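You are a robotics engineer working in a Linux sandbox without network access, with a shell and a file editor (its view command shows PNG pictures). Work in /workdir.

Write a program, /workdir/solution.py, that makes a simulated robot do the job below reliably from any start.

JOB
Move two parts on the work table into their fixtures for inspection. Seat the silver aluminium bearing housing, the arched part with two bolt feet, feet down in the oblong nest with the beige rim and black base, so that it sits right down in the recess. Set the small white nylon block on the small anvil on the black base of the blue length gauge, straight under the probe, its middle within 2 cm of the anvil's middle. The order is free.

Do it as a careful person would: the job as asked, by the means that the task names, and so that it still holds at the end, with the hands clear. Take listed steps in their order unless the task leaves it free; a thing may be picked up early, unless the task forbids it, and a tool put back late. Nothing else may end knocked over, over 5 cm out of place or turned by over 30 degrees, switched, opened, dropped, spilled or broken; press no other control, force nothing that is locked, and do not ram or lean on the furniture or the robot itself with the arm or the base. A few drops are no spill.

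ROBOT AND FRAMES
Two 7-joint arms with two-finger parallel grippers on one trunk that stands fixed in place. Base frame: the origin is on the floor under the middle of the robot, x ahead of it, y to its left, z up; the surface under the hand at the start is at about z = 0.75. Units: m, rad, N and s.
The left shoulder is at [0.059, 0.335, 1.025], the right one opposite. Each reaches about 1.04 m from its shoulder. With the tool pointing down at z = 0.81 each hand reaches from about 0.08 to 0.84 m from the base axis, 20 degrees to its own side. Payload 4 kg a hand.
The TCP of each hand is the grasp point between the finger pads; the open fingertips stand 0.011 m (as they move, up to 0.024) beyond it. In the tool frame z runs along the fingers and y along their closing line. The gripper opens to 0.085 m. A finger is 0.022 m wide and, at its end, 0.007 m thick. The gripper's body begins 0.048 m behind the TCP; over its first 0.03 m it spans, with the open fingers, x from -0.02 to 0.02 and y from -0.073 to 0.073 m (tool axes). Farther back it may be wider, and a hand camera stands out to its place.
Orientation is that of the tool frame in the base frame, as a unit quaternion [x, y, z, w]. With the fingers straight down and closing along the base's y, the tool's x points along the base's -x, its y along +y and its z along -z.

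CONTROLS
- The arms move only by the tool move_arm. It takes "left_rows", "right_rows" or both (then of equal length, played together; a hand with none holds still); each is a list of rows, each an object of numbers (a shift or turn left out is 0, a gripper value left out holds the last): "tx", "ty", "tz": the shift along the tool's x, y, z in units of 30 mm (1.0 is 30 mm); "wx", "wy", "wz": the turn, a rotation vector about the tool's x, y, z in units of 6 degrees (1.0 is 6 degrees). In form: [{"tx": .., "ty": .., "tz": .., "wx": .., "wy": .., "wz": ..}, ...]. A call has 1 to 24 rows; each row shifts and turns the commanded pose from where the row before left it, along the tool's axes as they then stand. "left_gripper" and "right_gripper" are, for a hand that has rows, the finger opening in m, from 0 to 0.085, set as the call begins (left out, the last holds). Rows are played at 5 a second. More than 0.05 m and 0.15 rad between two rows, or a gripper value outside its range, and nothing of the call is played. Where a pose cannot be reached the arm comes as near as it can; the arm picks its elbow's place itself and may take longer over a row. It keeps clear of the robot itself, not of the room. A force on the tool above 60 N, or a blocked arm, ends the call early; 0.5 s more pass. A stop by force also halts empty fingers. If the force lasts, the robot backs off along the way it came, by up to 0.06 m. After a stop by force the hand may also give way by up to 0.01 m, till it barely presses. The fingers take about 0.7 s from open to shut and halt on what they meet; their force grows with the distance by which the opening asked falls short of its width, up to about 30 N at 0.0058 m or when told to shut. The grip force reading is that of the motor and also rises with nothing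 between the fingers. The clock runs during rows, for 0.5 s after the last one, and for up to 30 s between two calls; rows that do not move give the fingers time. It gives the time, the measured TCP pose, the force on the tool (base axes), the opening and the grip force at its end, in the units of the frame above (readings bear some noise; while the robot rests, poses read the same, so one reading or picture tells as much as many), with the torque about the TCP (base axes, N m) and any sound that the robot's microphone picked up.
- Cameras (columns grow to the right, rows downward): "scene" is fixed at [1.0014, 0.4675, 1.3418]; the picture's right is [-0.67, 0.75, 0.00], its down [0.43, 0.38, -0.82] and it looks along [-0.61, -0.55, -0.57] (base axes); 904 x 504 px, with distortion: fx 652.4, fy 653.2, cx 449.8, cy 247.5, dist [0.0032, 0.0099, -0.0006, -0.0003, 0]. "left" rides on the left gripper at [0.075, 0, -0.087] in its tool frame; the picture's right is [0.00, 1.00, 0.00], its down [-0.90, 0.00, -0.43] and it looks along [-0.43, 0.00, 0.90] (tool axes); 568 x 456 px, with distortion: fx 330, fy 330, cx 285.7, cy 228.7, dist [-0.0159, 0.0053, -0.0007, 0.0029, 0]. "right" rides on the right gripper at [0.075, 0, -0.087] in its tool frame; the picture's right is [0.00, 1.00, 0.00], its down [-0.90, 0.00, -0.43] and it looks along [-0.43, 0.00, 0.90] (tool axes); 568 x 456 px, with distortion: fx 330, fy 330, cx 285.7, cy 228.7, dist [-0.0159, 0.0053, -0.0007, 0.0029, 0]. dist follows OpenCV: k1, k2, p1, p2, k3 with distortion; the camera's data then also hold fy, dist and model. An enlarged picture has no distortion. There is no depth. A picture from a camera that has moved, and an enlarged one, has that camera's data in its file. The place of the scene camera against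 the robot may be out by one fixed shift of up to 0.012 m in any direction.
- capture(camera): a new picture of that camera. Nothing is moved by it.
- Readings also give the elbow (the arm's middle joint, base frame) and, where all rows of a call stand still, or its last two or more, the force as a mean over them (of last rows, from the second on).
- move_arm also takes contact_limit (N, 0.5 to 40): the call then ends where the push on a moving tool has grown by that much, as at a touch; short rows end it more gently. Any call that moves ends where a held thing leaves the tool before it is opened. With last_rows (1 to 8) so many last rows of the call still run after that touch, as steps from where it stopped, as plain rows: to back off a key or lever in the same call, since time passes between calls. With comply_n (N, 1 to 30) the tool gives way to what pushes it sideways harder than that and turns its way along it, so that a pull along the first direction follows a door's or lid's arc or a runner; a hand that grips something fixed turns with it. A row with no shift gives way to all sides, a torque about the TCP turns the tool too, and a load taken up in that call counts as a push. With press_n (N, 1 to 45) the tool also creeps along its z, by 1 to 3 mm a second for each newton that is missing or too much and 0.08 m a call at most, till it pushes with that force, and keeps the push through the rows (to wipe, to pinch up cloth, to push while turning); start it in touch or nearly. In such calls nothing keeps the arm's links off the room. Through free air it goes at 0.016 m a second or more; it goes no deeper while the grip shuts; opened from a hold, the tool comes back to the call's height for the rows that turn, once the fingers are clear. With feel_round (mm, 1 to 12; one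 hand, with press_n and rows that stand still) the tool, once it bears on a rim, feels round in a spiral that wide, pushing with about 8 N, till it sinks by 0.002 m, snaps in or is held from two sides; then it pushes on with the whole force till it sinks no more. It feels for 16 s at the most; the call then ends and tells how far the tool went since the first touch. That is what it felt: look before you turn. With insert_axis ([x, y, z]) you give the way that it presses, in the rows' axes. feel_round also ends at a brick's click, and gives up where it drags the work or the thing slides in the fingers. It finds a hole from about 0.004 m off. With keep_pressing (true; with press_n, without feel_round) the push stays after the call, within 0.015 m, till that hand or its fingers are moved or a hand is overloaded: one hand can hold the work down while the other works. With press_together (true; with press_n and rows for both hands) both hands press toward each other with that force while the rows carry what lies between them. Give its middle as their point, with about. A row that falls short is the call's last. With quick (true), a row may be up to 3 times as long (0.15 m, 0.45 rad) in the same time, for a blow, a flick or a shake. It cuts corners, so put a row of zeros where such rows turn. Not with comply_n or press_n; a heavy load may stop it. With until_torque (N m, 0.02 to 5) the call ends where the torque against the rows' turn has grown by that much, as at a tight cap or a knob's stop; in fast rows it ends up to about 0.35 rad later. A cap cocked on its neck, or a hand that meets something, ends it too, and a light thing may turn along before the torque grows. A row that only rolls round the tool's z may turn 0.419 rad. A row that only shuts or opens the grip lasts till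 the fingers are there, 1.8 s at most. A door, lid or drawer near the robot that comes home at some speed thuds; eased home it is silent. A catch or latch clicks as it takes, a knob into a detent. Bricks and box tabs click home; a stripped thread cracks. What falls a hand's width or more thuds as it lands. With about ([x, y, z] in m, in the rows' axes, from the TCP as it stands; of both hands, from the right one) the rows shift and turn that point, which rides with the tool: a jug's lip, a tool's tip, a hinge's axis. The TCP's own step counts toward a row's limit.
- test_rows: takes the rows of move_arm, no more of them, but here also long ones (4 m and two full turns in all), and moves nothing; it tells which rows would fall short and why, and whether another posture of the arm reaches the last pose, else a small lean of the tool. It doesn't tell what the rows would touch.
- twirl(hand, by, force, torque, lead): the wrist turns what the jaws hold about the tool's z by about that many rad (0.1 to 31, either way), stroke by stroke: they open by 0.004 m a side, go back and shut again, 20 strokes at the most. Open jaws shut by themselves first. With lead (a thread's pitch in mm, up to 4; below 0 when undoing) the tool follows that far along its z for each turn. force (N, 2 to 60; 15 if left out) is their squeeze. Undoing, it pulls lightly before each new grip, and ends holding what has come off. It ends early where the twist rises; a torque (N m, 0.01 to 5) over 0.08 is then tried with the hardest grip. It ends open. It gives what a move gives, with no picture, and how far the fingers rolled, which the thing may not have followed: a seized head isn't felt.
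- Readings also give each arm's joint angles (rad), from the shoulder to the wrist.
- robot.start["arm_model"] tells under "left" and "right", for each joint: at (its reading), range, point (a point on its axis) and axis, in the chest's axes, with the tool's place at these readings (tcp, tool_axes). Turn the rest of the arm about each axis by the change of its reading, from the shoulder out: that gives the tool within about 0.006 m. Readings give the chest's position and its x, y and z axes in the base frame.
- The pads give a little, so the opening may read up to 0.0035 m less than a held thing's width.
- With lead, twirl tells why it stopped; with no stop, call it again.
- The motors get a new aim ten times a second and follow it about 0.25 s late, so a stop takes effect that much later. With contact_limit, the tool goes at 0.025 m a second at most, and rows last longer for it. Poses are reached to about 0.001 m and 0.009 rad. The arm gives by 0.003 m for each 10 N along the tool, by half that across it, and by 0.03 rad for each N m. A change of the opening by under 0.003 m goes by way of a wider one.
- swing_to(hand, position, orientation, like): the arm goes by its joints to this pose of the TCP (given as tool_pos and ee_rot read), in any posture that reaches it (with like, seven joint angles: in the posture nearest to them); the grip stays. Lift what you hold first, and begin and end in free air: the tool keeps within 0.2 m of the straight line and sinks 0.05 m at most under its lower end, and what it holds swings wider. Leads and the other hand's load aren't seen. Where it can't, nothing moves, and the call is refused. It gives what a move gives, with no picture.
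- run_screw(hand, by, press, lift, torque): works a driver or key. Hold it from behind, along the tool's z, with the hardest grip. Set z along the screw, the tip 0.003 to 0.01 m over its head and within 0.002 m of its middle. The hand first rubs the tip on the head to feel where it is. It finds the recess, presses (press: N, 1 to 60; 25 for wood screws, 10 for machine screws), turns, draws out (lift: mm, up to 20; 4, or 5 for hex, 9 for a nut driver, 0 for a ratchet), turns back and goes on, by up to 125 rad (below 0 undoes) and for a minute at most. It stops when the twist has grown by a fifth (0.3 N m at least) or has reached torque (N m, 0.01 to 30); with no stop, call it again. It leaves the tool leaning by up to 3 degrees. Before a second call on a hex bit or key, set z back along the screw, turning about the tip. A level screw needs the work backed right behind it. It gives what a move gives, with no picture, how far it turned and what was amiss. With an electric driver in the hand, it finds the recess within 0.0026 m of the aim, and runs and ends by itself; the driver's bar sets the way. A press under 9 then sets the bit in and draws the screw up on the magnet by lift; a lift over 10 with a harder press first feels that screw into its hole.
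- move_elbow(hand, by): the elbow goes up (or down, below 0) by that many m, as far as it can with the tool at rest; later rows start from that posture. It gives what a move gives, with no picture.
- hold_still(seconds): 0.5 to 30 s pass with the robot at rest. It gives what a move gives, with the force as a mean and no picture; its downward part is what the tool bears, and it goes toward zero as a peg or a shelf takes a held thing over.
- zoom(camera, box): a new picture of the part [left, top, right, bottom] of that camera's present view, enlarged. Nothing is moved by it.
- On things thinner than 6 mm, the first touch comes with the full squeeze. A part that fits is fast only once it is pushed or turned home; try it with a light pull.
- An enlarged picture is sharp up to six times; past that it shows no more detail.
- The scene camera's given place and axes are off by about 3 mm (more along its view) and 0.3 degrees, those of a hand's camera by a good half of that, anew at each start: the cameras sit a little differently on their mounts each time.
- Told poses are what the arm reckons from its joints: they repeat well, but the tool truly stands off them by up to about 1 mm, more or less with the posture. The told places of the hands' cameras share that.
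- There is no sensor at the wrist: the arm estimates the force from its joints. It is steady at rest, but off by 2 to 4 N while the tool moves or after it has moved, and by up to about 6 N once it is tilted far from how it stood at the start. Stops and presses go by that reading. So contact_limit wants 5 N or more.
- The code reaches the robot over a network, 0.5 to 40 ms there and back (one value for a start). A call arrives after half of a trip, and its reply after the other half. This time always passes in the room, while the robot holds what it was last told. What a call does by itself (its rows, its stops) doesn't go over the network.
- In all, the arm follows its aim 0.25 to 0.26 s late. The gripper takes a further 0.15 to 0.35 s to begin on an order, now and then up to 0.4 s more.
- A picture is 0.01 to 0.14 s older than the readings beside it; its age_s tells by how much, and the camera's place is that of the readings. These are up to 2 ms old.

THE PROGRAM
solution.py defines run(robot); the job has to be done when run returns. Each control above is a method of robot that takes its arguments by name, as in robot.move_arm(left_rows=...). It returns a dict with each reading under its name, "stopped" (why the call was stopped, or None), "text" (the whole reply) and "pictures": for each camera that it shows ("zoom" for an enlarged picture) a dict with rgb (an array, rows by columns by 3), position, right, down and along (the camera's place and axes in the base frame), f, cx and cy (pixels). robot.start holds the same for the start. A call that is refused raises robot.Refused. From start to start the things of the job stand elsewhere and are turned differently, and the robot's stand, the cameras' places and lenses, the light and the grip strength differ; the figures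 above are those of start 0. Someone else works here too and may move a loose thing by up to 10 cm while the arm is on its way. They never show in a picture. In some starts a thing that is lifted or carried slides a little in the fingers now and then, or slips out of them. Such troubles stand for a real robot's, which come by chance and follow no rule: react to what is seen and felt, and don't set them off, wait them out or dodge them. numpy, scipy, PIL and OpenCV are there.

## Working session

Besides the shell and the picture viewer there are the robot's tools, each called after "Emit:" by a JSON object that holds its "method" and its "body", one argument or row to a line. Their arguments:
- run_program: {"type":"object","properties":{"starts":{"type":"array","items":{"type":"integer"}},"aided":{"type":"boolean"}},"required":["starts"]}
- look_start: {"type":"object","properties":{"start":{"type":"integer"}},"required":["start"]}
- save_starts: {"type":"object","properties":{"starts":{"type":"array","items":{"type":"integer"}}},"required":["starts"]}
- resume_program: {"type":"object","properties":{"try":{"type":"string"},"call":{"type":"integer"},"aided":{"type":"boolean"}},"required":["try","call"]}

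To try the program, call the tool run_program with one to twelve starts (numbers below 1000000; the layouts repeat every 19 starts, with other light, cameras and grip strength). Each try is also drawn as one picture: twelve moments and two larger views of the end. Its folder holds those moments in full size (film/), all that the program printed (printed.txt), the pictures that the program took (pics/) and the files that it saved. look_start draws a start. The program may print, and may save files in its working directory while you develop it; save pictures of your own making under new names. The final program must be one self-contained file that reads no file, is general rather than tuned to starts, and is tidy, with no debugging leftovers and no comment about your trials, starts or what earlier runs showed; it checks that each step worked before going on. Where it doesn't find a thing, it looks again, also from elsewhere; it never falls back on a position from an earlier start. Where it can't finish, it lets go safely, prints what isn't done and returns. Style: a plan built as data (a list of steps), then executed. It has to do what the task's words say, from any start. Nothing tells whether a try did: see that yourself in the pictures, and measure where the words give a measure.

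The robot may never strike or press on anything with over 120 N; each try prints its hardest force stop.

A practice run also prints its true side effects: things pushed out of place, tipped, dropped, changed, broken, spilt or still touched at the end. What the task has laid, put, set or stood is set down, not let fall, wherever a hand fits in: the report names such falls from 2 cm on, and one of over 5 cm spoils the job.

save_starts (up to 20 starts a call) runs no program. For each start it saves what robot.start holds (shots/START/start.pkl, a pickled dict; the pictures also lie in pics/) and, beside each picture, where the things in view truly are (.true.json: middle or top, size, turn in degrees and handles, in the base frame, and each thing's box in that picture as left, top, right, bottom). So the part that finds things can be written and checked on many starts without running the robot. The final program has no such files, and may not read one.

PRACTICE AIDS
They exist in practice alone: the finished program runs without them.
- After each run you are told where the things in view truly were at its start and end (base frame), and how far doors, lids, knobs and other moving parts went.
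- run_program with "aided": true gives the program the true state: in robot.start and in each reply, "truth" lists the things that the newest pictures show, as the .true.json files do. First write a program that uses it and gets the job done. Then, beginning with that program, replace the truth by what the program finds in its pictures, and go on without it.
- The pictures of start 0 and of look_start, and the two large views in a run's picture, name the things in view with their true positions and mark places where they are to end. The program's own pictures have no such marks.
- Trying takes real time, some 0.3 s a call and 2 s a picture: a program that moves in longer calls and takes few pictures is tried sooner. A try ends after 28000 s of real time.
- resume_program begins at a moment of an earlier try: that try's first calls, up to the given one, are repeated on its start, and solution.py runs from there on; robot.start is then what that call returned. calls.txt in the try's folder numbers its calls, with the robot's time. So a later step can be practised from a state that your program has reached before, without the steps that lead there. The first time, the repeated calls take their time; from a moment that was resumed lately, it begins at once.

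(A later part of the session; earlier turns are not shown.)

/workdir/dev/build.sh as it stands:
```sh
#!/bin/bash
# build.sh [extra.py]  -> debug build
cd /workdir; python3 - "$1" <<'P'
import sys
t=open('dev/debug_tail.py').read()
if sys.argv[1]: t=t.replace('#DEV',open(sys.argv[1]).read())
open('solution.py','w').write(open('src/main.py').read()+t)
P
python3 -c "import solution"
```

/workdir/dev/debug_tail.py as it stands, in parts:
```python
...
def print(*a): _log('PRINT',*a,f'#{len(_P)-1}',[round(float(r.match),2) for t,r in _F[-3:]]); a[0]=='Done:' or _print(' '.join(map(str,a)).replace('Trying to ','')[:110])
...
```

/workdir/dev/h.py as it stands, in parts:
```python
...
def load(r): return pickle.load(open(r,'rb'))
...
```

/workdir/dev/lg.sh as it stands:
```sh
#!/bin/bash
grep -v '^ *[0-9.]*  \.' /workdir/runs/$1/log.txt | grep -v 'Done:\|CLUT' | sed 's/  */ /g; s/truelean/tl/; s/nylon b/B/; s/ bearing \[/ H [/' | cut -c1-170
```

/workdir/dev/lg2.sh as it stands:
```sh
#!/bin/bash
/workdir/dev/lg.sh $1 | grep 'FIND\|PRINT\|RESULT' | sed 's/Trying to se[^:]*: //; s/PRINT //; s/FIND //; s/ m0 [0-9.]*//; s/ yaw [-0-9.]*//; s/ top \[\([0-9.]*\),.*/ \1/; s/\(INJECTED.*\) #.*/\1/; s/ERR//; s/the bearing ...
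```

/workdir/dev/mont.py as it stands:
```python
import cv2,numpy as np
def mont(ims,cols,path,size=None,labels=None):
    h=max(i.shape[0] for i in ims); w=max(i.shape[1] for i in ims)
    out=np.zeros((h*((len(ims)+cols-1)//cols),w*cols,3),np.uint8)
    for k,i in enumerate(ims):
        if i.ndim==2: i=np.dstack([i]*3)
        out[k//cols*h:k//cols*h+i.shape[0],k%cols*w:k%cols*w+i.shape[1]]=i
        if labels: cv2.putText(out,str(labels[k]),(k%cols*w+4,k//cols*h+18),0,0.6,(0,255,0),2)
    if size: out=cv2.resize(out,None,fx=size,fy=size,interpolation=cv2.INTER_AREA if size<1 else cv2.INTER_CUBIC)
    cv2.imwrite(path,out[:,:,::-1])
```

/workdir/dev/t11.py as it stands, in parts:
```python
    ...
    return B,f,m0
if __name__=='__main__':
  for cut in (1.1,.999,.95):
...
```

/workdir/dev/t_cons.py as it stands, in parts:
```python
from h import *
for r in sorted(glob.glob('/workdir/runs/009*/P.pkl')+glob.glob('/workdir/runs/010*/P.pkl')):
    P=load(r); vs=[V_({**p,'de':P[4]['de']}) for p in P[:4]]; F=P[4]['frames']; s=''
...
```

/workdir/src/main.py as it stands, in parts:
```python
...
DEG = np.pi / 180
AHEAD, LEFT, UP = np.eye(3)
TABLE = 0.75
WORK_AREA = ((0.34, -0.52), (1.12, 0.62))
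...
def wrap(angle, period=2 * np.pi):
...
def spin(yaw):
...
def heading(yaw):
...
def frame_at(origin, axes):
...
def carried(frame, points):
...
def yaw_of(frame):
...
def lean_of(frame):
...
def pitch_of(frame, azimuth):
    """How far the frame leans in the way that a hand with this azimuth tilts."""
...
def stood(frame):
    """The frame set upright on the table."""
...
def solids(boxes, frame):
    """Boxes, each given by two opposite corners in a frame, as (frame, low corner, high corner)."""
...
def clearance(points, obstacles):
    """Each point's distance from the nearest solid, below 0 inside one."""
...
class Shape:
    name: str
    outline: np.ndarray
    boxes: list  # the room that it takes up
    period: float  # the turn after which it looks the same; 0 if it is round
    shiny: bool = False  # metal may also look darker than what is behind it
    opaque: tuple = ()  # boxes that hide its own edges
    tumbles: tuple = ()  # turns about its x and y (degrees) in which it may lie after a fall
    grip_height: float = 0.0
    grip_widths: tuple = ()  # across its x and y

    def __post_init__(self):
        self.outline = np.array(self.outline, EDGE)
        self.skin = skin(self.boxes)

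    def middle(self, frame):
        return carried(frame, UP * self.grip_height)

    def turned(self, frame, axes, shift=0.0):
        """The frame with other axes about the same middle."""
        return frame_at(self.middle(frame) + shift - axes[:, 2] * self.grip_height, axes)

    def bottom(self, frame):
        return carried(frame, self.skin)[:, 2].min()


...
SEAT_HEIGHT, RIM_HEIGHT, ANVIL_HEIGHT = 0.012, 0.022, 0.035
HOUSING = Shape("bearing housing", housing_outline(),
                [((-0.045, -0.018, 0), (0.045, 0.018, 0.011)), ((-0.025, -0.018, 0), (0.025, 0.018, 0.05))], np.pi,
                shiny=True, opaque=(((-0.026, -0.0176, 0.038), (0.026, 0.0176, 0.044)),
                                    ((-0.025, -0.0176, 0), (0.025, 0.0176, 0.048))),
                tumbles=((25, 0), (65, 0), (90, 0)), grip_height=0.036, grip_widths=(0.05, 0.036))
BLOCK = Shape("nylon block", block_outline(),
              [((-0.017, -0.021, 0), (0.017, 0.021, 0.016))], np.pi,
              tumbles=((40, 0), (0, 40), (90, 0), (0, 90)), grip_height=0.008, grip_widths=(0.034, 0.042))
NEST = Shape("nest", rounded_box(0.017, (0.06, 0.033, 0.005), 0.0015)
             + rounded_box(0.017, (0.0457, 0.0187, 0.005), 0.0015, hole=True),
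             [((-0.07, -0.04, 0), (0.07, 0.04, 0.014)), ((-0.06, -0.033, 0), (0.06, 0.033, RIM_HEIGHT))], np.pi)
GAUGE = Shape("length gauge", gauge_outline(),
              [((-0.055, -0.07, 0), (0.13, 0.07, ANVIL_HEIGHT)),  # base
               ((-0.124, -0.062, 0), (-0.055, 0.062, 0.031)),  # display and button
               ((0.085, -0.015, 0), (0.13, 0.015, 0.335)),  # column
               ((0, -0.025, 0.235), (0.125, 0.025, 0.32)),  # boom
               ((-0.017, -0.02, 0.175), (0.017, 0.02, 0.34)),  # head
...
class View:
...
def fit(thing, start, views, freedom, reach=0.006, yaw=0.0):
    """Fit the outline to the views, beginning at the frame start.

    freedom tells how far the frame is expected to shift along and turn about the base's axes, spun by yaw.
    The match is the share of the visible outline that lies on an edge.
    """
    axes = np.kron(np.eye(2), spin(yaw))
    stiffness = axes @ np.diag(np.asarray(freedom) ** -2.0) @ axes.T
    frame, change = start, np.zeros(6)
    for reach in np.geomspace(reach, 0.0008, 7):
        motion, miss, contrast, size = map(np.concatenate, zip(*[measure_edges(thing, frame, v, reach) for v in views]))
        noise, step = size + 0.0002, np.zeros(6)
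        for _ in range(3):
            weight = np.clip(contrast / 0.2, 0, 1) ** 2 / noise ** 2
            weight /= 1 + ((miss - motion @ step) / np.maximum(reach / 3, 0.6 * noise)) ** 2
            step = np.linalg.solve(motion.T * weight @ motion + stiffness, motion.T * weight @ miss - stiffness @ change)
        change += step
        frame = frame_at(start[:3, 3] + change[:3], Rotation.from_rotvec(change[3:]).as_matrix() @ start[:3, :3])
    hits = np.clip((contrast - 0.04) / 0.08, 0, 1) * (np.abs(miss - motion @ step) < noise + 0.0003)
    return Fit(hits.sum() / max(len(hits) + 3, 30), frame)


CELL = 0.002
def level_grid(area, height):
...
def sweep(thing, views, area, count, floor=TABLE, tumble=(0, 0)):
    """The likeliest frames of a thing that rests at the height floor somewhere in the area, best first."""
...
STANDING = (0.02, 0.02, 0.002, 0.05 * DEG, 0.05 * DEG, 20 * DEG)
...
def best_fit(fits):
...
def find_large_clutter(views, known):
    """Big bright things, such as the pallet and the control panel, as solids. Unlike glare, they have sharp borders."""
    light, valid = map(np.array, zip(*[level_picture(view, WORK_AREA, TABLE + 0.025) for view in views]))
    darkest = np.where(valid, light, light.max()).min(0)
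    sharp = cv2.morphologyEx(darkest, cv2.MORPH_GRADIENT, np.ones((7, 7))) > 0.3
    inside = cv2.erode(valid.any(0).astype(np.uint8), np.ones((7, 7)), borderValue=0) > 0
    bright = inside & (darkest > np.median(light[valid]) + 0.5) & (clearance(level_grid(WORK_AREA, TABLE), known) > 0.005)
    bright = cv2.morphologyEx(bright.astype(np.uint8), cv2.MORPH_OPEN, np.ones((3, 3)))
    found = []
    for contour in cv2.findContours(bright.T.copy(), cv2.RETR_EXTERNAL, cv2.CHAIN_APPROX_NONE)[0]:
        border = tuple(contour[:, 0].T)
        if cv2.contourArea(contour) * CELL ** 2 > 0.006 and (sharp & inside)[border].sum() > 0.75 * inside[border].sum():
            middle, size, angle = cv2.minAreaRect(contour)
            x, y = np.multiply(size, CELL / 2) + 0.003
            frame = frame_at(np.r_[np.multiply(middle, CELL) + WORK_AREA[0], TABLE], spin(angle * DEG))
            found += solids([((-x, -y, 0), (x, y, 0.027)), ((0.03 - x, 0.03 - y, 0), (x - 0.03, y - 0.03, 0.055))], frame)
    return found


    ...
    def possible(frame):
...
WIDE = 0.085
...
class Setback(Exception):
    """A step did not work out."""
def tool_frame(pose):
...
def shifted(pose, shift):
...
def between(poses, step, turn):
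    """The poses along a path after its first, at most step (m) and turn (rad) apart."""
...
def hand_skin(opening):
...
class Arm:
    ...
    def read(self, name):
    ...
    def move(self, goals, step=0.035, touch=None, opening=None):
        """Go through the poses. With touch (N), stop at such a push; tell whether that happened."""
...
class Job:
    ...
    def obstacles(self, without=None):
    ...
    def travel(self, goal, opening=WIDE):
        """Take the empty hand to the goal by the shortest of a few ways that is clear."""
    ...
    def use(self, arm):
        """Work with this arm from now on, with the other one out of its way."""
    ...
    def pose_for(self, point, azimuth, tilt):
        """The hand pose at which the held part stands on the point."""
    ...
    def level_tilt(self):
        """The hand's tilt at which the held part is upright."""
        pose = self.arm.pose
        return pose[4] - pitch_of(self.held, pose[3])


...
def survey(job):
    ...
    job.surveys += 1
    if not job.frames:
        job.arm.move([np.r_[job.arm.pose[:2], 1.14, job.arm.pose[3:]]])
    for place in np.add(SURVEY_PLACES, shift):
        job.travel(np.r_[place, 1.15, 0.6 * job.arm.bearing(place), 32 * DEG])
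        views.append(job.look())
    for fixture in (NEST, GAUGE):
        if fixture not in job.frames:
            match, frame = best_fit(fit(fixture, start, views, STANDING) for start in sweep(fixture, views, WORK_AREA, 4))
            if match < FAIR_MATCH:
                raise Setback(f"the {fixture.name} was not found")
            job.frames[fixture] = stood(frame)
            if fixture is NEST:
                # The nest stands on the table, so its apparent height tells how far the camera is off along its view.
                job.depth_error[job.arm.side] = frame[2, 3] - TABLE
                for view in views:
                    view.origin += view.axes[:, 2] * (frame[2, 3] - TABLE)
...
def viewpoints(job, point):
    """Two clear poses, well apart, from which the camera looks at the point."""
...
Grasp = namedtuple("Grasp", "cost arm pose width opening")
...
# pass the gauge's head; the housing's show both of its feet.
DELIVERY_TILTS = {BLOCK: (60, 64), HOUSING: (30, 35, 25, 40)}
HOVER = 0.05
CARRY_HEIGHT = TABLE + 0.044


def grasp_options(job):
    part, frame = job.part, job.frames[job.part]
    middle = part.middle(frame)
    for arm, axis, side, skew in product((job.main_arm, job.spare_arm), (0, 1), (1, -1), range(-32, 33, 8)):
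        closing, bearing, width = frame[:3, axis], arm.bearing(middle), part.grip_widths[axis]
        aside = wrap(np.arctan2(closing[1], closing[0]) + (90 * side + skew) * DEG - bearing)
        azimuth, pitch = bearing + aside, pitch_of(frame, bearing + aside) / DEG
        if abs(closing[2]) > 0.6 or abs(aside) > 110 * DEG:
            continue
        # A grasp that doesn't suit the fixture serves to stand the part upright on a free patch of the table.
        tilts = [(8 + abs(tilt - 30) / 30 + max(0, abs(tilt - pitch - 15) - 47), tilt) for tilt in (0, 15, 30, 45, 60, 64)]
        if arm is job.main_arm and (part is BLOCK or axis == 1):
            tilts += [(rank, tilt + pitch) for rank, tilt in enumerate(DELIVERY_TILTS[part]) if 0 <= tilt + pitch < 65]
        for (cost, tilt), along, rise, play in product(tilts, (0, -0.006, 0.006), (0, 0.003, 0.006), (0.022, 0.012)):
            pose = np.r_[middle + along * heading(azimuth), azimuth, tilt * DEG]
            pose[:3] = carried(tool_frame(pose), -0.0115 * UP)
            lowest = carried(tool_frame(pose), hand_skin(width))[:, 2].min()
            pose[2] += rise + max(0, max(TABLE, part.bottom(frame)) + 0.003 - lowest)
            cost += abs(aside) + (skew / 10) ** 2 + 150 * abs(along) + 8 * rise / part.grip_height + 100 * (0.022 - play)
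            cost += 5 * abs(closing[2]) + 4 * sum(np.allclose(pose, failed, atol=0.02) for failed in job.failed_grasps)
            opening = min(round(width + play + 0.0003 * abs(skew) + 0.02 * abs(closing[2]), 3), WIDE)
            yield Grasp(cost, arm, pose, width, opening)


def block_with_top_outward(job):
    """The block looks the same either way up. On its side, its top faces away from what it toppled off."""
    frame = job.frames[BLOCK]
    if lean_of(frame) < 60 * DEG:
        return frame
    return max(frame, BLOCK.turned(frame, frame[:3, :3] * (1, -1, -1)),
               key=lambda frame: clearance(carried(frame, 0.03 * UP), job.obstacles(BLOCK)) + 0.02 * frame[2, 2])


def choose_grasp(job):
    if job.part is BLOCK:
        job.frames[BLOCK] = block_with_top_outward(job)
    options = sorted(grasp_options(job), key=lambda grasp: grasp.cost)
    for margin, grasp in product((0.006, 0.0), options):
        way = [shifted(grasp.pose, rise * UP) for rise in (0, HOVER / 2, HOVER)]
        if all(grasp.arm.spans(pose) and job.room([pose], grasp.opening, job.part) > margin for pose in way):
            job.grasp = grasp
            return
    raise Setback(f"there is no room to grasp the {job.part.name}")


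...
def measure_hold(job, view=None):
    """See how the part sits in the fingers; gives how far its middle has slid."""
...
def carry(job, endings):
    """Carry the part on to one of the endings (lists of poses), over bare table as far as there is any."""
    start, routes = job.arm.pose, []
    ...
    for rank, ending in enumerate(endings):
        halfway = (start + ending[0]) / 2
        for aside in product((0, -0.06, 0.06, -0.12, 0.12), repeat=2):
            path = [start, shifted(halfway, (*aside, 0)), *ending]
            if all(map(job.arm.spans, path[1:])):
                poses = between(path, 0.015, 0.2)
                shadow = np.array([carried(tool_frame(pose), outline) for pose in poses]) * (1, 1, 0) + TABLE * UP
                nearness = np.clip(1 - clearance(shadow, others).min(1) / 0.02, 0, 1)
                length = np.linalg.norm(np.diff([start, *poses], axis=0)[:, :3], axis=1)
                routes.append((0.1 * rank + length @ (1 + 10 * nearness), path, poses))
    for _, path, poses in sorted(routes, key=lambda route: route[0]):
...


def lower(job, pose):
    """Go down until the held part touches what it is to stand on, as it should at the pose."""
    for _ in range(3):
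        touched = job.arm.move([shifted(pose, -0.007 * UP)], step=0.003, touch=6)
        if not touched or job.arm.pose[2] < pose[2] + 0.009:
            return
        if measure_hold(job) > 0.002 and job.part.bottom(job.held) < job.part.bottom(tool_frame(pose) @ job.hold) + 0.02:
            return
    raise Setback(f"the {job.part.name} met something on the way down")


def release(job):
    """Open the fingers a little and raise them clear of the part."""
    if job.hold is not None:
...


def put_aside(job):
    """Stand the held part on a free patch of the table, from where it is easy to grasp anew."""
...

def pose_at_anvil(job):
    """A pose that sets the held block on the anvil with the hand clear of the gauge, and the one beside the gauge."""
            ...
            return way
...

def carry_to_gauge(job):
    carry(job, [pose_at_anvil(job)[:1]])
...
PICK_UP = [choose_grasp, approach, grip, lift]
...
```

Emit:
{"method": "run_program", "body": {
  "starts": [2,3,7,18],
  "aided": true
}}

```text
start 2: the program ran to its end; ended at 344 s after 204 calls; force stops 0; side effects: none; picture: runs/012_start2/film.png
truly, at the start (base frame, m): aluminium bearing housing middle [0.515, 0.031, 0.775], turned 79.0 degrees; housing nest top [0.58, -0.12, 0.762], turned -90.0 degrees; housing nest middle [0.58, -0.12, 0.761], turned -90.0 degrees; white nylon block middle [0.922, 0.072, 0.758], turned 77.0 degrees; gauge anvil top [0.65, -0.285, 0.785], turned -90.0 degrees; gauge probe middle [0.65, -0.285, 0.975], slid to 0.0 (shut 0.0, open 0.11); green wheel button middle [0.565, -0.445, 0.814], slid to -0.0 (shut 0.0, open 0.004); white measure button middle [0.556, -0.32, 0.776], slid to -0.0 (shut 0.0, open 0.004); red stop button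 middle [0.565, -0.5, 0.814], slid to -0.0 (shut 0.0, open 0.004); rusty spigot middle [0.68, 0.088, 0.765], turned -90.0 degrees; blue cycle button middle [0.565, -0.555, 0.814], slid to -0.0 (shut 0.0, open 0.004); steel spigot middle [0.722, 0.363, 0.783], turned -90.0 degrees; yellow reset button middle [0.624, -0.555, 0.814], slid to -0.0 (shut 0.0, open 0.004); hatch switch middle [0.565, -0.625, 0.822], turned to 0.0 degrees (shut 0.0, open 90.0); steel spigot middle [0.722, 0.435, 0.783], turned -90.0 degrees; steel spigot middle [0.67, -0.122, 0.765], turned -90.0 degrees
truly, at the end (base frame, m): aluminium bearing housing middle [0.58, -0.12, 0.787], turned 90.0 degrees; housing nest top [0.58, -0.12, 0.762], turned -90.0 degrees; housing nest middle [0.58, -0.12, 0.761], turned -90.0 degrees; white nylon block middle [0.652, -0.285, 0.793], turned 139.0 degrees; gauge anvil top [0.65, -0.285, 0.785], turned -90.0 degrees; gauge probe middle [0.65, -0.285, 0.975], slid to 0.0 (shut 0.0, open 0.11); white measure button middle [0.556, -0.32, 0.776], slid to -0.0 (shut 0.0, open 0.004); green wheel button middle [0.565, -0.445, 0.814], slid to -0.0 (shut 0.0, open 0.004); steel spigot middle [0.67, -0.122, 0.765], turned -90.0 degrees; red stop button middle [0.565, -0.5, 0.814], slid to -0.0 (shut 0.0, open 0.004); blue cycle button middle [0.565, -0.555, 0.814], slid to -0.0 (shut 0.0, open 0.004); yellow reset button middle [0.624, -0.555, 0.814], slid to -0.0 (shut 0.0, open 0.004); hatch switch middle [0.565, -0.625, 0.822], turned to 0.0 degrees (shut 0.0, open 90.0); third table drawer middle [0.37, -0.424, 0.63], slid to 0.0 (shut 0.0, open 0.34); main switch middle [0.662, -0.625, 0.821], turned to 90.0 degrees (shut 0.0, open 90.0); rusty spigot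 middle [0.68, 0.088, 0.765], turned -90.0 degrees
truly, parts that move: gauge probe slides from 0 (shut) to 110 (open) mm: 0 at the start, 0 to 0 on the way, 0 at the end; green wheel button slides from 0 (shut) to 4 (open) mm: -0 at the start, -0 to -0 on the way, -0 at the end; white measure button slides from 0 (shut) to 4 (open) mm: -0 at the start, -0 to -0 on the way, -0 at the end; red stop button slides from 0 (shut) to 4 (open) mm: -0 at the start, -0 to -0 on the way, -0 at the end; blue cycle button slides from 0 (shut) to 4 (open) mm: -0 at the start, -0 to -0 on the way, -0 at the end; yellow reset button slides from 0 (shut) to 4 (open) mm: -0 at the start, -0 to -0 on the way, -0 at the end; hatch switch turns from 0 (shut) to 90 (open) degrees: 0 at the start, 0 to 0 on the way, 0 at the end; chuck switch turns from 0 (shut) to 90 (open) degrees: 0 at the start, 0 to 0 on the way, 0 at the end
RESULT True 2 0
RESULT True 0 0

start 3: the program ran to its end; ended at 258 s after 158 calls; force stops 0; side effects: nylon block tipped; picture: runs/012_start3/film.png
truly, at the start (base frame, m): aluminium bearing housing middle [0.739, 0.146, 0.775], turned 151.0 degrees; housing nest top [0.68, -0.12, 0.762], turned -90.0 degrees; housing nest middle [0.68, -0.12, 0.761], turned -90.0 degrees; white nylon block middle [0.984, 0.165, 0.758], turned -94.0 degrees; gauge anvil top [0.75, -0.285, 0.785], turned -90.0 degrees; gauge probe middle [0.75, -0.285, 0.975], slid to 0.0 (shut 0.0, open 0.11); white measure button middle [0.656, -0.32, 0.776], slid to -0.0 (shut 0.0, open 0.004); rusty spigot middle [0.702, 0.25, 0.765], turned -90.0 degrees; steel spigot middle [0.692, 0.04, 0.765], turned -90.0 degrees
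truly, at the end (base frame, m): aluminium bearing housing middle [0.68, -0.12, 0.787], turned 90.0 degrees; housing nest top [0.68, -0.12, 0.762], turned -90.0 degrees; housing nest middle [0.68, -0.12, 0.761], turned -90.0 degrees; white nylon block middle [0.794, -0.193, 0.767], turned 168.0 degrees; gauge anvil top [0.75, -0.285, 0.785], turned -90.0 degrees; gauge probe middle [0.75, -0.285, 0.975], slid to 0.0 (shut 0.0, open 0.11); white measure button middle [0.656, -0.32, 0.776], slid to -0.0 (shut 0.0, open 0.004); green wheel button middle [0.665, -0.445, 0.814], slid to -0.0 (shut 0.0, open 0.004); steel spigot middle [0.692, 0.04, 0.765], turned -90.0 degrees; red stop button middle [0.665, -0.5, 0.814], slid to -0.0 (shut 0.0, open 0.004); yellow reset button middle [0.724, -0.555, 0.814], slid to -0.0 (shut 0.0, open 0.004); blue cycle button middle [0.665, -0.555, 0.814], slid to -0.0 (shut 0.0, open 0.004); third table drawer middle [0.47, -0.424, 0.63], slid to 0.0 (shut 0.0, open 0.34); hatch switch middle [0.665, -0.625, 0.822], turned to 0.0 degrees (shut 0.0, open 90.0); second table drawer middle [0.47, 0.073, 0.63], slid to 0.0 (shut 0.0, open 0.34)
truly, parts that move: gauge probe slides from 0 (shut) to 110 (open) mm: 0 at the start, 0 to 0 on the way, 0 at the end; white measure button slides from 0 (shut) to 4 (open) mm: -0 at the start, -0 to -0 on the way, -0 at the end; green wheel button slides from 0 (shut) to 4 (open) mm: -0 at the start, -0 to -0 on the way, -0 at the end; red stop button slides from 0 (shut) to 4 (open) mm: -0 at the start, -0 to -0 on the way, -0 at the end; blue cycle button slides from 0 (shut) to 4 (open) mm: -0 at the start, -0 to -0 on the way, -0 at the end; second table drawer slides from 0 (shut) to 340 (open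) mm: 0 at the start, 0 to 0 on the way, 0 at the end; third table drawer slides from 0 (shut) to 340 (open) mm: 0 at the start, 0 to 0 on the way, 0 at the end; yellow reset button slides from 0 (shut) to 4 (open) mm: -0 at the start, -0 to -0 on the way, -0 at the end
RESULT True 2 0
RESULT False 1 0

start 7: the program ran to its end; ended at 382 s after 253 calls; force stops 0; side effects: nylon block tipped; picture: runs/012_start7/film.png
truly, at the start (base frame, m): aluminium bearing housing middle [0.602, 0.161, 0.775], turned -169.0 degrees; housing nest top [0.63, -0.12, 0.762], turned -90.0 degrees; housing nest middle [0.63, -0.12, 0.761], turned -90.0 degrees; white nylon block middle [0.829, -0.12, 0.758], turned -39.0 degrees; gauge anvil top [0.7, -0.285, 0.785], turned -90.0 degrees; gauge probe middle [0.7, -0.285, 0.975], slid to 0.0 (shut 0.0, open 0.11); white measure button middle [0.606, -0.32, 0.776], slid to -0.0 (shut 0.0, open 0.004); green wheel button middle [0.615, -0.445, 0.814], slid to -0.0 (shut 0.0, open 0.004); red stop button middle [0.615, -0.5, 0.814], slid to -0.0 (shut 0.0, open 0.004); blue cycle button middle [0.615, -0.555, 0.814], slid to -0.0 (shut 0.0, open 0.004); steel spigot middle [0.72, 0.005, 0.765], turned -90.0 degrees; yellow reset button middle [0.674, -0.555, 0.814], slid to -0.0 (shut 0.0, open 0.004); hatch switch middle [0.615, -0.625, 0.822], turned to 0.0 degrees (shut 0.0, open 90.0); rusty spigot middle [0.73, 0.215, 0.765], turned -90.0 degrees
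truly, at the end (base frame, m): aluminium bearing housing middle [0.63, -0.12, 0.787], turned 90.0 degrees; housing nest top [0.63, -0.12, 0.762], turned -90.0 degrees; housing nest middle [0.63, -0.12, 0.761], turned -90.0 degrees; white nylon block middle [0.7, -0.287, 0.793], turned 51.0 degrees; gauge anvil top [0.7, -0.285, 0.785], turned -90.0 degrees; gauge probe middle [0.7, -0.285, 0.975], slid to 0.0 (shut 0.0, open 0.11); white measure button middle [0.606, -0.32, 0.776], slid to -0.0 (shut 0.0, open 0.004); steel spigot middle [0.72, 0.005, 0.765], turned -90.0 degrees; red stop button middle [0.615, -0.5, 0.814], slid to -0.0 (shut 0.0, open 0.004); blue cycle button middle [0.615, -0.555, 0.814], slid to -0.0 (shut 0.0, open 0.004); hatch switch middle [0.615, -0.625, 0.822], turned to 0.0 degrees (shut 0.0, open 90.0); main switch middle [0.712, -0.625, 0.821], turned to 90.0 degrees (shut 0.0, open 90.0); third table drawer middle [0.42, -0.424, 0.63], slid to 0.0 (shut 0.0, open 0.34)
truly, parts that move: gauge probe slides from 0 (shut) to 110 (open) mm: 0 at the start, 0 to 0 on the way, 0 at the end; white measure button slides from 0 (shut) to 4 (open) mm: -0 at the start, -0 to -0 on the way, -0 at the end; green wheel button slides from 0 (shut) to 4 (open) mm: -0 at the start, -0 to -0 on the way, -0 at the end; red stop button slides from 0 (shut) to 4 (open) mm: -0 at the start, -0 to -0 on the way, -0 at the end; blue cycle button slides from 0 (shut) to 4 (open) mm: -0 at the start, -0 to -0 on the way, -0 at the end; yellow reset button slides from 0 (shut) to 4 (open) mm: -0 at the start, -0 to -0 on the way, -0 at the end; hatch switch turns from 0 (shut) to 90 (open) degrees: 0 at the start, 0 to 0 on the way, 0 at the end; second table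 drawer slides from 0 (shut) to 340 (open) mm: 0 at the start, 0 to 0 on the way, 0 at the end
RESULT True 2 0
RESULT True 0 0

start 18: the program ran to its end; ended at 564 s after 375 calls; force stops 0; side effects: none; picture: runs/012_start18/film.png
truly, at the start (base frame, m): aluminium bearing housing middle [0.55, 0.229, 0.775], turned -177.0 degrees; housing nest top [0.63, -0.02, 0.762], turned -90.0 degrees; housing nest middle [0.63, -0.02, 0.761], turned -90.0 degrees; white nylon block middle [0.97, 0.279, 0.758], turned 72.0 degrees; gauge anvil top [0.7, -0.185, 0.785], turned -90.0 degrees; gauge probe middle [0.7, -0.185, 0.975], slid to 0.0 (shut 0.0, open 0.11); rusty spigot middle [0.621, 0.35, 0.765], turned -90.0 degrees; white measure button middle [0.606, -0.22, 0.776], slid to -0.0 (shut 0.0, open 0.004); steel spigot middle [0.611, 0.14, 0.765], turned -90.0 degrees; red stop button middle [0.615, -0.4, 0.814], slid to -0.0 (shut 0.0, open 0.004); blue cycle button middle [0.615, -0.455, 0.814], slid to -0.0 (shut 0.0, open 0.004)
truly, at the end (base frame, m): aluminium bearing housing middle [0.63, -0.02, 0.787], turned 90.0 degrees; housing nest top [0.63, -0.02, 0.762], turned -90.0 degrees; housing nest middle [0.63, -0.02, 0.761], turned -90.0 degrees; white nylon block middle [0.903, 0.285, 0.758], turned 87.0 degrees; gauge anvil top [0.7, -0.185, 0.785], turned -90.0 degrees; rusty spigot middle [0.621, 0.35, 0.765], turned -90.0 degrees; parts pallet middle [0.763, 0.625, 0.765], turned -90.0 degrees; brass spigot middle [0.731, 0.625, 0.783], turned -90.0 degrees; steel spigot middle [0.611, 0.14, 0.765], turned -90.0 degrees; steel spigot middle [0.663, 0.625, 0.783], turned -90.0 degrees; brass spigot middle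 [0.731, 0.697, 0.783], turned -90.0 degrees; steel spigot middle [0.663, 0.697, 0.783], turned -90.0 degrees; steel spigot middle [0.731, 0.769, 0.783], turned -90.0 degrees
truly, parts that move: gauge probe slides from 0 (shut) to 110 (open) mm: 0 at the start, 0 to 0 on the way, 0 at the end; white measure button slides from 0 (shut) to 4 (open) mm: -0 at the start, -0 to -0 on the way, -0 at the end; red stop button slides from 0 (shut) to 4 (open) mm: -0 at the start, -0 to -0 on the way, -0 at the end; blue cycle button slides from 0 (shut) to 4 (open) mm: -0 at the start, -0 to -0 on the way, -0 at the end; hatch switch turns from 0 (shut) to 90 (open) degrees: 0 at the start, 0 to 0 on the way, 0 at the end; yellow reset button slides from 0 (shut) to 4 (open) mm: -0 at the start, -0 to -0 on the way, -0 at the end; green wheel button slides from 0 (shut) to 4 (open) mm: -0 at the start, -0 to -0 on the way, -0 at the end; chuck switch turns from 0 (shut) to 90 (open) degrees: 0 at the start, 0 to 0 on the way, 0 at the end
RESULT True 2 0
RESULT False 2 0
```

```bash
cd /workdir && dev/lg2.sh 012_start18 | sed -n '/RESULT True/,$p' | head -12; awk '/RESULT True/{f=1} f' runs/012_start18/log.txt | sed -n '3,22p' | sed 's/  */ /g; s/ q \[.*\] ez//; s/block_is_on_anvil.offset_in.//' | cut -c1-150; echo;  dev/lg2.sh 012_start3 | sed -n '/RESULT True/,$p' | head -8; echo; dev/lg2.sh 012_start7 | sed -n '/RESULT True/,$p' | head -14
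```

```text
 178.3 RESULT True
 183.7 #37 B [0.971 0.279 0.758] lean 0.0  [1.4 0.1 0. ] tl 0 n2 0.97
 192.8 there is no clear way for the nylon block #41 []
 209.2 #44 B [0.905 0.285 0.758] lean 0.0  [1.8 0.5 0. ] tl 0 n2 0.96
 217.9 there is no clear way for the nylon block #48 []
 233.7 #51 B [0.905 0.285 0.758] lean 0.0  [1.7 1. 0. ] tl 0 n2 0.94
 242.5 there is no clear way for the nylon block #55 []
 258.3 #58 B [0.905 0.286 0.758] lean 0.0  [ 2.3 -0. 0. ] tl 0 n2 0.98
 266.9 there is no clear way for the nylon block #62 []
 282.6 #65 B [0.905 0.285 0.758] lean 0.0  [ 2.3 -0.2 0. ] tl 0 n2 0.98
 291.9 there is no clear way for the nylon block #69 []
 307.7 #72 B [0.905 0.285 0.758] lean 0.0  [2.4 0.4 0. ] tl 0 n2 0.95
 183.7 . locate/travel l [0.905 0.344 0.871] -4 40 1.24 F [-1.9, 0.4, -0.7] w 0.0851 
 183.7 FIND #37 nylon b [0.971 0.279 0.758] yaw 72.0 lean 0.0 ERR [1.4 0.1 0. ] truelean 0 m0 0.97 n2 top [0.97, 0.97]
 183.7 OFFSET [268.4 464.6 0. ] 0.0 m [0.0]
 186.4 . approach/travel l [0.962 0.282 0.824] -18 60 1.13 F [-5.3, -0.6, -1.3] w 0.0562 
 186.4 TRACK #38 [-0.1 0.8 0. ] m [0.95]
 189.2 . approach l [0.962 0.283 0.774] -18 60 1.09 F [-3.6, 0.1, -0.6] w 0.0562 
 189.2 TRACK #39 [-0.3 -0.4 0. ] m [0.95]
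 191.4 . grip/set_opening l [0.962 0.283 0.775] -18 60 1.09 F [-4.3, 1.1, -0.5] w 0.0338 
 191.4 HOLD #40 slid 1.7 lt 60.1 nylon b [0.972 0.281 0.759] yaw 72.2 lean 0.2 ERR [0.6 0.5 0.9] truelean 0 m [0.91]
 192.8 . lift l [0.963 0.284 0.818] -18 60 1.13 F [-2.6, 0.4, -2.2] w 0.0338 
 192.8 HOLD #41 slid 0.3 lt 60.1 nylon b [0.972 0.282 0.802] yaw 72.2 lean 0.2 ERR [0.8 0.1 1.1] truelean 0 m [0.91]
 192.8 PRINT Trying to set the nylon block on the anvil: there is no clear way for the nylon block #41 []
 195.7 . recover/still_holds/set_opening l [0.963 0.284 0.817] -18 60 1.13 F [-2.9, 1.0, -1.9] w 0.0338 
 198.4 . recover/put_aside/carry l [0.893 0.284 0.818] -3 60 1.21 F [-3.0, 1.8, -0.9] w 0.0338 
 198.4 HOLD #42 slid 0.2 lt 60.2 nylon b [0.902 0.285 0.802] yaw 86.7 lean 0.3 ERR [ 0.2 -0.4 1. ] truelean 0 m [0.91]
 202.7 . recover/put_aside/lower l [0.894 0.283 0.775] -3 60 1.18 F [-2.7, 1.9, -0.2] w 0.0338 stopped in row 19 (left hand): the force on the tool ch
 204.2 . recover/put_aside/release/set_opening l [0.894 0.283 0.775] -3 60 1.18 F [-2.8, 1.7, -1.0] w 0.0559 
 205.6 . recover/put_aside/release l [0.894 0.284 0.825] -3 60 1.22 F [-1.8, 0.0, -0.9] w 0.0559 
 207.4 . locate/travel l [0.847 0.228 0.883] -4 30 1.26 F [-1.6, 1.8, -2.3] w 0.0847 
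 209.2 . locate/travel l [0.853 0.347 0.883] -3 30 1.26 F [-2.1, -1.4, -0.1] w 0.0847 

 141.6 RESULT True
 146.5 #32 B [0.984 0.164 0.758] lean 0.0  [-0.1 -0.6 0. ] tl 0 n2 0.98
 163.1 INJECTED [0.007 0.075]
 166.8 #39 B [ 0.794 -0.194 0.766] lean 89.6  [-0.3 -0.6 -1.4] tl 90 n38 0.97
 166.8 there is no room to grasp the nylon block #39 []
 180.9 #41 B [ 0.794 -0.194 0.766] lean 90.4  [-0.1 -0.8 -0.7] tl 90 n2 0.98
 180.9 there is no room to grasp the nylon block #41 []
 186.7 #43 B [ 0.794 -0.194 0.767] lean 90.4  [-0.3 -0.6 -0.2] tl 90 n2 0.98

 129.5 RESULT True
 133.2 #34 B [ 0.829 -0.121 0.758] lean 0.0  [ 0.2 -1.4 0. ] tl 0 n2 0.91
 142.1 there is no clear way for the nylon block #38 []
 157.1 #41 B [ 0.825 -0.118 0.758] lean 9.8  [-0.1 -1.7 0.1] tl 0 n2 0.97
 173.1 INJECTED [0.007 0.071]
 176.6 #48 B [ 0.703 -0.148 0.758] lean 0.0  [-0. -1.8 0. ] tl 180 n7 0.95
 198.7 the block has to be grasped anew to pass under the probe #52 []
 203.5 while setting it down: stopped in row 11 (right hand): the held thing left the tool; the commanded
 220.4 #54 B [ 0.694 -0.035 0.77 ] lean 90.1  [ 1. -0.8 -1.4] tl 90 n38 0.98
 246.8 the block has to be grasped anew to pass under the probe #58 []
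 271.9 #62 B [ 0.511 -0.036 0.758] lean 0.0  [ 0.7 -1.5 0. ] tl 0 n2 0.98
 289.5 INJECTED [0.008 0.071]
 293.0 #69 B [ 0.732 -0.152 0.758] lean 0.0  [ 1. -1.2 0. ] tl 180 n7 0.97
 303.0 the fingers don't hold the nylon block by its sides #72 []
```

```bash
cd /workdir && python3 - <<'P'
s=open('src/main.py').read()
def rep(a,b):
    global s
    assert s.count(a)==1,(s.count(a),a); s=s.replace(a,b)
rep("grip_height=0.008, grip_widths=(0.034, 0.042))","grip_height=0.008, grip_widths=(0.034, 0.042, 0.016))")
rep("grip_widths: tuple = ()  # across its x and y","grip_widths: tuple = ()  # across its x, y and, if it can be held so, z")
a=s.index('def grasp_options(job):'); b=s.index('def block_with_top_outward')
s=s[:a]+'''def grasp_tilts(job, arm, axis, azimuth):
    """The hand's possible tilts (degrees) for closing along that axis of the part, as (cost, tilt)."""
    pitch = pitch_of(job.frames[job.part], azimuth) / DEG
    # A grasp that doesn't suit the fixture serves to take the part to a free patch, and to right it if possible.
    tilts = [(8 + abs(tilt - 30) / 30 + (25 if axis == 2 else max(0, abs(tilt - pitch - 15) - 47)), tilt)
             for tilt in (0, 15, 30, 45, 60, 64)]
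    if arm is job.main_arm and axis in DELIVERY_AXES[job.part]:
        tilts += [(rank, tilt + pitch) for rank, tilt in enumerate(DELIVERY_TILTS[job.part]) if 0 <= tilt + pitch < 65]
    return tilts


def grasp_options(job):
    part, frame = job.part, job.frames[job.part]
    middle, floor = part.middle(frame), max(TABLE, part.bottom(frame))
    for arm, (axis, width), side, skew in product((job.main_arm, job.spare_arm), enumerate(part.grip_widths),
                                                  (1, -1), range(-32, 33, 8)):
        closing, bearing = frame[:3, axis], arm.bearing(middle)
        aside = wrap(np.arctan2(closing[1], closing[0]) + (90 * side + skew) * DEG - bearing)
        if abs(closing[2]) > 0.6 or abs(aside) > 110 * DEG:
            continue
        azimuth = bearing + aside
        for (cost, tilt), along, rise, play in product(grasp_tilts(job, arm, axis, azimuth), (0, -0.006, 0.006),
                                                       (0, 0.003, 0.006) + (0.012,) * (axis == 2), (0.022, 0.012)):
            pose = np.r_[middle + along * heading(azimuth), azimuth, tilt * DEG]
            pose[:3] = carried(tool_frame(pose), -0.0115 * UP)
            lowest = carried(tool_frame(pose), hand_skin(width))[:, 2].min()
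            pose[2] += rise + max(0, floor + 0.003 - lowest)
            cost += abs(aside) + (skew / 10) ** 2 + 5 * abs(closing[2])
            cost += 150 * abs(along) + 8 * rise / part.grip_height + 100 * (0.022 - play)
            cost += 4 * sum(np.abs(pose - failed).max() < 0.02 for failed in job.failed_grasps)
            opening = min(round(width + play + 0.0003 * abs(skew) + 0.02 * abs(closing[2]), 3), WIDE)
            yield Grasp(cost, arm, pose, width, opening)


'''+s[b:]
rep('''HOUSING: (30, 35, 25, 40)}
''','''HOUSING: (30, 35, 25, 40)}
DELIVERY_AXES = {BLOCK: (0, 1), HOUSING: (1,)}
''')
rep('''        """The hand's tilt at which the held part is upright."""
        pose = self.arm.pose
        return pose[4] - pitch_of(self.held, pose[3])''','''        """The hand's tilt at which the held part is upright; the present one if no tilt can right it."""
        pose = self.arm.pose
        return pose[4] - (pitch_of(self.held, pose[3]) if abs(self.hold[1, 2]) < 0.7 else 0)''')
a=s.index('def pose_at_anvil(job):'); b=s.index('def carry_to_gauge')
s=s[:a]+'''def way_to_anvil(job):
    """The poses beside the gauge, over the anvil and on it, with the hand clear of all that is taller."""
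    gauge = job.frames[GAUGE]
    anvil = carried(gauge, ANVIL_HEIGHT * UP)
    taller = [(frame, low, high) for frame, low, high in job.obstacles(BLOCK) if high[2] > ANVIL_HEIGHT]
    # A block that has slid may hang askew, with one edge lower than it looks.
    slide = np.linalg.norm(BLOCK.middle(job.hold) - BLOCK.middle(job.first_hold))
    headroom = 0.01 + min(2 * slide, 0.006)
    for short, entry, turn, tilt in product((0, 0.005), (0.01, 0.035), (5, 20, -10), DELIVERY_TILTS[BLOCK]):
        azimuth = job.arm.bearing(anvil) + turn * DEG
        pose = job.pose_for(anvil - short * heading(azimuth), azimuth, tilt * DEG)
        way = [shifted(pose, gauge[:3, :3] @ (entry, 0.115, headroom)), shifted(pose, headroom * UP), pose]
        poses = [way[0], *between([*way, shifted(pose, HOVER * UP)], 0.01, 1)]
        hand = np.array([carried(tool_frame(pose), hand_skin(job.grasp.opening)) for pose in poses])
        if (job.arm is job.main_arm and lean_of(tool_frame(pose) @ job.hold) < 25 * DEG
                and all(map(job.arm.spans, poses)) and clearance(hand, taller).min() > 0.008):
            return way
    raise Setback("the block has to be grasped anew to pass under the probe")


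'''+s[b:]
s=s.replace('pose_at_anvil','way_to_anvil')
rep('''        halfway = (start + ending[0]) / 2
        for aside in product((0, -0.06, 0.06, -0.12, 0.12), repeat=2):
            path = [start, shifted(halfway, (*aside, 0)), *ending]
            if all(map(job.arm.spans, path[1:])):
''','''        halfway = (start + ending[0]) / 2
        detours = [[shifted(halfway, (*aside, 0))] for aside in product((0, -0.06, 0.06, -0.12, 0.12), repeat=2)]
        for detour in detours + [[shifted(start, 0.025 * UP), shifted(ending[0], 0.025 * UP)]]:
            path = [start, *detour, *ending]
            if all(map(job.arm.spans, path[1:])):
''')
rep('''routes.append((0.1 * rank + length @ (1 + 10 * nearness), path, poses))''','''routes.append((10 * len(detour) + 0.1 * rank + length @ (1 + 10 * nearness), path, poses))''')
rep('''"""Carry the part on to one of the endings (lists of poses), over bare table as far as there is any."""''','''"""Carry the part on to one of the endings (lists of poses): low, and over bare table as far as there is any."""''')
# line lengths
rep('''            step = np.linalg.solve(motion.T * weight @ motion + stiffness, motion.T * weight @ miss - stiffness @ change)''','''            pull = motion.T * weight
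            step = np.linalg.solve(pull @ motion + stiffness, pull @ miss - stiffness @ change)''')
rep('''    bright = inside & (darkest > np.median(light[valid]) + 0.5) & (clearance(level_grid(WORK_AREA, TABLE), known) > 0.005)''','''    unknown = clearance(level_grid(WORK_AREA, TABLE), known) > 0.005
    bright = inside & unknown & (darkest > np.median(light[valid]) + 0.5)''')
rep('''        border = tuple(contour[:, 0].T)
        if cv2.contourArea(contour) * CELL ** 2 > 0.006 and (sharp''','''        border, area = tuple(contour[:, 0].T), cv2.contourArea(contour) * CELL ** 2
        if area > 0.006 and (sharp''')
rep('''            found += solids([((-x, -y, 0), (x, y, 0.027)), ((0.03 - x, 0.03 - y, 0), (x - 0.03, y - 0.03, 0.055))], frame)''','''            body, load = ((-x, -y, 0), (x, y, 0.027)), ((0.03 - x, 0.03 - y, 0), (x - 0.03, y - 0.03, 0.055))
            found += solids([body, load], frame)''')
rep('''            match, frame = best_fit(fit(fixture, start, views, STANDING) for start in sweep(fixture, views, WORK_AREA, 4))''','''            starts = sweep(fixture, views, WORK_AREA, 4)
            match, frame = best_fit(fit(fixture, start, views, STANDING) for start in starts)''')
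a=s.index('def lower(job, pose):'); b=s.index('def release')
s=s[:a]+'''def lower(job, pose):
    """Go down until the held part touches what it is to stand on, as it should at the pose."""
    floor = job.part.bottom(tool_frame(pose) @ job.hold)
    for _ in range(3):
        job.arm.move([shifted(pose, -0.007 * UP)], step=0.003, touch=6)
        if job.part.bottom(job.held) > floor + 0.009:
            measure_hold(job)
        if job.part.bottom(job.held) <= floor + 0.009:
            return
    raise Setback(f"the {job.part.name} met something on the way down")


'''+s[b:]
open('src/main.py','w').write(s)
P
awk 'length>120{print FILENAME":"FNR": "$0}' src/main.py
cat >> dev/h.py <<'E'
TH={t.name:t for t in (HOUSING,BLOCK,NEST,GAUGE)}
class Fake:
    Refused=KeyError
    def __init__(s,n): s.start=pickle.load(open(f'/workdir/shots/{n%19}/start.pkl','rb'))
def setpose(a,pose,w):
    F=tool_frame(pose); a.azimuth=pose[3]; a.reply={f'{a.side}_tool_pos':F[:3,3],f'{a.side}_ee_rot':Rotation.from_matrix(F[:3,:3]).as_quat(),f'{a.side}_opening':w}
def mkjob(n,p):
    j=Job(Fake(n)); j.frames={TH[k]:v for k,v in p['frames'].items()}; j.clutter=p['clutter']; j.part=TH.get(p['part'])
    for a in (j.main_arm,j.spare_arm):
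        setpose(a,a.ready_pose,.085)
        a.move=lambda g,step=0,touch=0,opening=None,a=a:setpose(a,g[-1],a.opening if opening is None else opening)
        a.set_opening=lambda w,a=a:setpose(a,a.pose,w or j.grasp.width)
    return j
E
cat > dev/t_plan.py <<'E'
from h import *
import main,multiprocessing as mp,collections
def mh(j,v=None): j.frames[j.part]=j.held; return 0
main.measure_hold=mh; main.track=lambda j,r:np.zeros(3)
def dry(j):
    log=[]
    for k in range(4):
        try:
            j.use(j.main_arm); vp=viewpoints(j,j.part.middle(j.frames[j.part])); assert len(vp)==2,'VP'
            for q in vp: j.travel(q)
            for s in PICK_UP+[carry_to_gauge if j.part is BLOCK else carry_to_nest]: s(j)
            return True,log
        except (Setback,AssertionError) as e:
            log.append(str(e)[:32])
            if j.hold is None: return False,log
            try: put_aside(j)
            except Setback as e: return False,log+['ASIDE '+str(e)[:30]]
            if lean_of(j.frames[j.part])<35*DEG: j.frames[j.part]=stood(j.frames[j.part])
    return False,log
def one(a):
    r,seed=a; n=int(r.split('start')[1].split('/')[0]); j=mkjob(n,load(r)[4]); rng=np.random.default_rng([seed,n])
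    part=j.part=(BLOCK,HOUSING)[seed%2]
    if seed==0: j.frames[HOUSING]=frame_at(j.frames[NEST][:3,3]+SEAT_HEIGHT*UP,j.frames[NEST][:3,:3])
    else:
        a,b=j.frames[part][:3,3],j.frames[GAUGE if part is BLOCK else NEST][:3,3]
        if part is HOUSING: j.frames[BLOCK]=frame_at(j.frames[GAUGE][:3,3]+.035*UP,np.eye(3))
        while 1:
            F=frame_at(a+(b-a)*rng.uniform(0,1)+heading(rng.uniform(0,7))*rng.uniform(0,.1),spin(rng.uniform(0,7)))
            if clearance(carried(F,part.skin),j.obstacles(part)).min()>.003 and np.linalg.norm((F[:3,3]-j.main_arm.shoulder)[:2])<.97: break
        j.frames[part]=F
    F=j.frames[part]; ok,log=dry(j)
    return n,seed,part.name[:5],(F[:2,3]-j.frames[GAUGE][:2,3]).round(3).tolist(),round(wrap(yaw_of(F),np.pi)/DEG),ok,log
if __name__=='__main__':
    j=mkjob(3,load('/workdir/runs/012_start3/P.pkl')[41]); print(dry(j))
    R=sorted(glob.glob('/workdir/runs/009*/P.pkl')+glob.glob('/workdir/runs/010*/P.pkl'))
    res=mp.Pool().map(one,[(r,s) for r in R for s in range(int(sys.argv[1]))],1)
    print(collections.Counter((x[2],x[5],len(x[6])) for x in res))
    for x in res:
        if not x[5]: print(*x[:5],x[6][-2:])
E
cd dev; nproc; time OMP_NUM_THREADS=1 OPENBLAS_NUM_THREADS=1 python3 t_plan.py 9
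```

```text
2
(False, ['there is no room to grasp the ny'])
Counter({('beari', True, 0): 72, ('nylon', True, 0): 66, ('nylon', False, 4): 18, ('nylon', True, 1): 6})
0 0 nylon [-0.007, 0.123] 85 ['the block has to be grasped anew', 'the block has to be grasped anew']
1 0 nylon [0.209, 0.45] 33 ['the block has to be grasped anew', 'the block has to be grasped anew']
11 0 nylon [0.173, 0.262] -85 ['the block has to be grasped anew', 'the block has to be grasped anew']
16 0 nylon [0.305, 0.39] -81 ['the block has to be grasped anew', 'the block has to be grasped anew']
3 0 nylon [0.234, 0.451] 86 ['the block has to be grasped anew', 'the block has to be grasped anew']
9 0 nylon [0.039, 0.115] -29 ['the block has to be grasped anew', 'the block has to be grasped anew']
10 0 nylon [0.174, 0.425] 75 ['the block has to be grasped anew', 'the block has to be grasped anew']
12 0 nylon [0.186, 0.405] -32 ['the block has to be grasped anew', 'the block has to be grasped anew']
13 0 nylon [0.214, 0.321] 81 ['the block has to be grasped anew', 'the block has to be grasped anew']
14 0 nylon [0.023, 0.548] 2 ['the block has to be grasped anew', 'the block has to be grasped anew']
15 0 nylon [0.154, 0.181] 65 ['the block has to be grasped anew', 'the block has to be grasped anew']
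17 0 nylon [0.202, 0.288] 15 ['the block has to be grasped anew', 'the block has to be grasped anew']
18 0 nylon [0.273, 0.465] 72 ['the block has to be grasped anew', 'the block has to be grasped anew']
2 0 nylon [0.272, 0.356] 78 ['the block has to be grasped anew', 'the block has to be grasped anew']
5 0 nylon [0.16, 0.174] -70 ['the block has to be grasped anew', 'the block has to be grasped anew']
6 0 nylon [0.063, 0.271] -68 ['the block has to be grasped anew', 'the block has to be grasped anew']
7 0 nylon [0.13, 0.165] -38 ['the block has to be grasped anew', 'the block has to be grasped anew']
8 0 nylon [0.216, 0.232] -62 ['the block has to be grasped anew', 'the block has to be grasped anew']
real	3m46.601s
user	6m43.991s
sys	0m3.390s
```

```bash
cd /workdir && python3 - <<'P'
s=open('src/main.py').read()
def rep(a,b):
    global s
    assert s.count(a)==1,(s.count(a),a); s=s.replace(a,b)
rep('''    headroom = 0.01 + min(2 * slide, 0.006)
    for short, entry, turn, tilt in product((0, 0.005), (0.01, 0.035), (5, 20, -10), DELIVERY_TILTS[BLOCK]):''',
'''    headrooms = (0.01 + min(2 * slide, 0.006), 0.022)
    for short, headroom, turn, tilt in product((0, 0.005), headrooms, (5, 20, -10), DELIVERY_TILTS[BLOCK]):''')
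rep("(entry, 0.115, headroom)","(0.01, 0.115, headroom)")
rep('''        for (cost, tilt), along, rise, play in product(grasp_tilts(job, arm, axis, azimuth), (0, -0.006, 0.006),
                                                       (0, 0.003, 0.006) + (0.012,) * (axis == 2), (0.022, 0.012)):''',
'''        tilts = grasp_tilts(job, arm, axis, azimuth)
        rises, plays = ((0, 0.006, 0.012), (0.012, 0.006)) if axis == 2 else ((0, 0.003, 0.006), (0.022, 0.012))
        for (cost, tilt), along, rise, play in product(tilts, (0, -0.006, 0.006), rises, plays):''')
rep("product((0.006, 0.0), options)","product((0.006, 0.0, -0.003), options)")
open('src/main.py','w').write(s)
P
cd dev; time OMP_NUM_THREADS=1 OPENBLAS_NUM_THREADS=1 python3 t_plan.py 1; cd ..; dev/build.sh dev/x_drop2.py
```

```text
(True, ['the block has to be grasped anew'])
Counter({('nylon', True, 0): 17, ('nylon', True, 1): 1})
real	0m29.798s
user	0m36.970s
sys	0m0.729s
```

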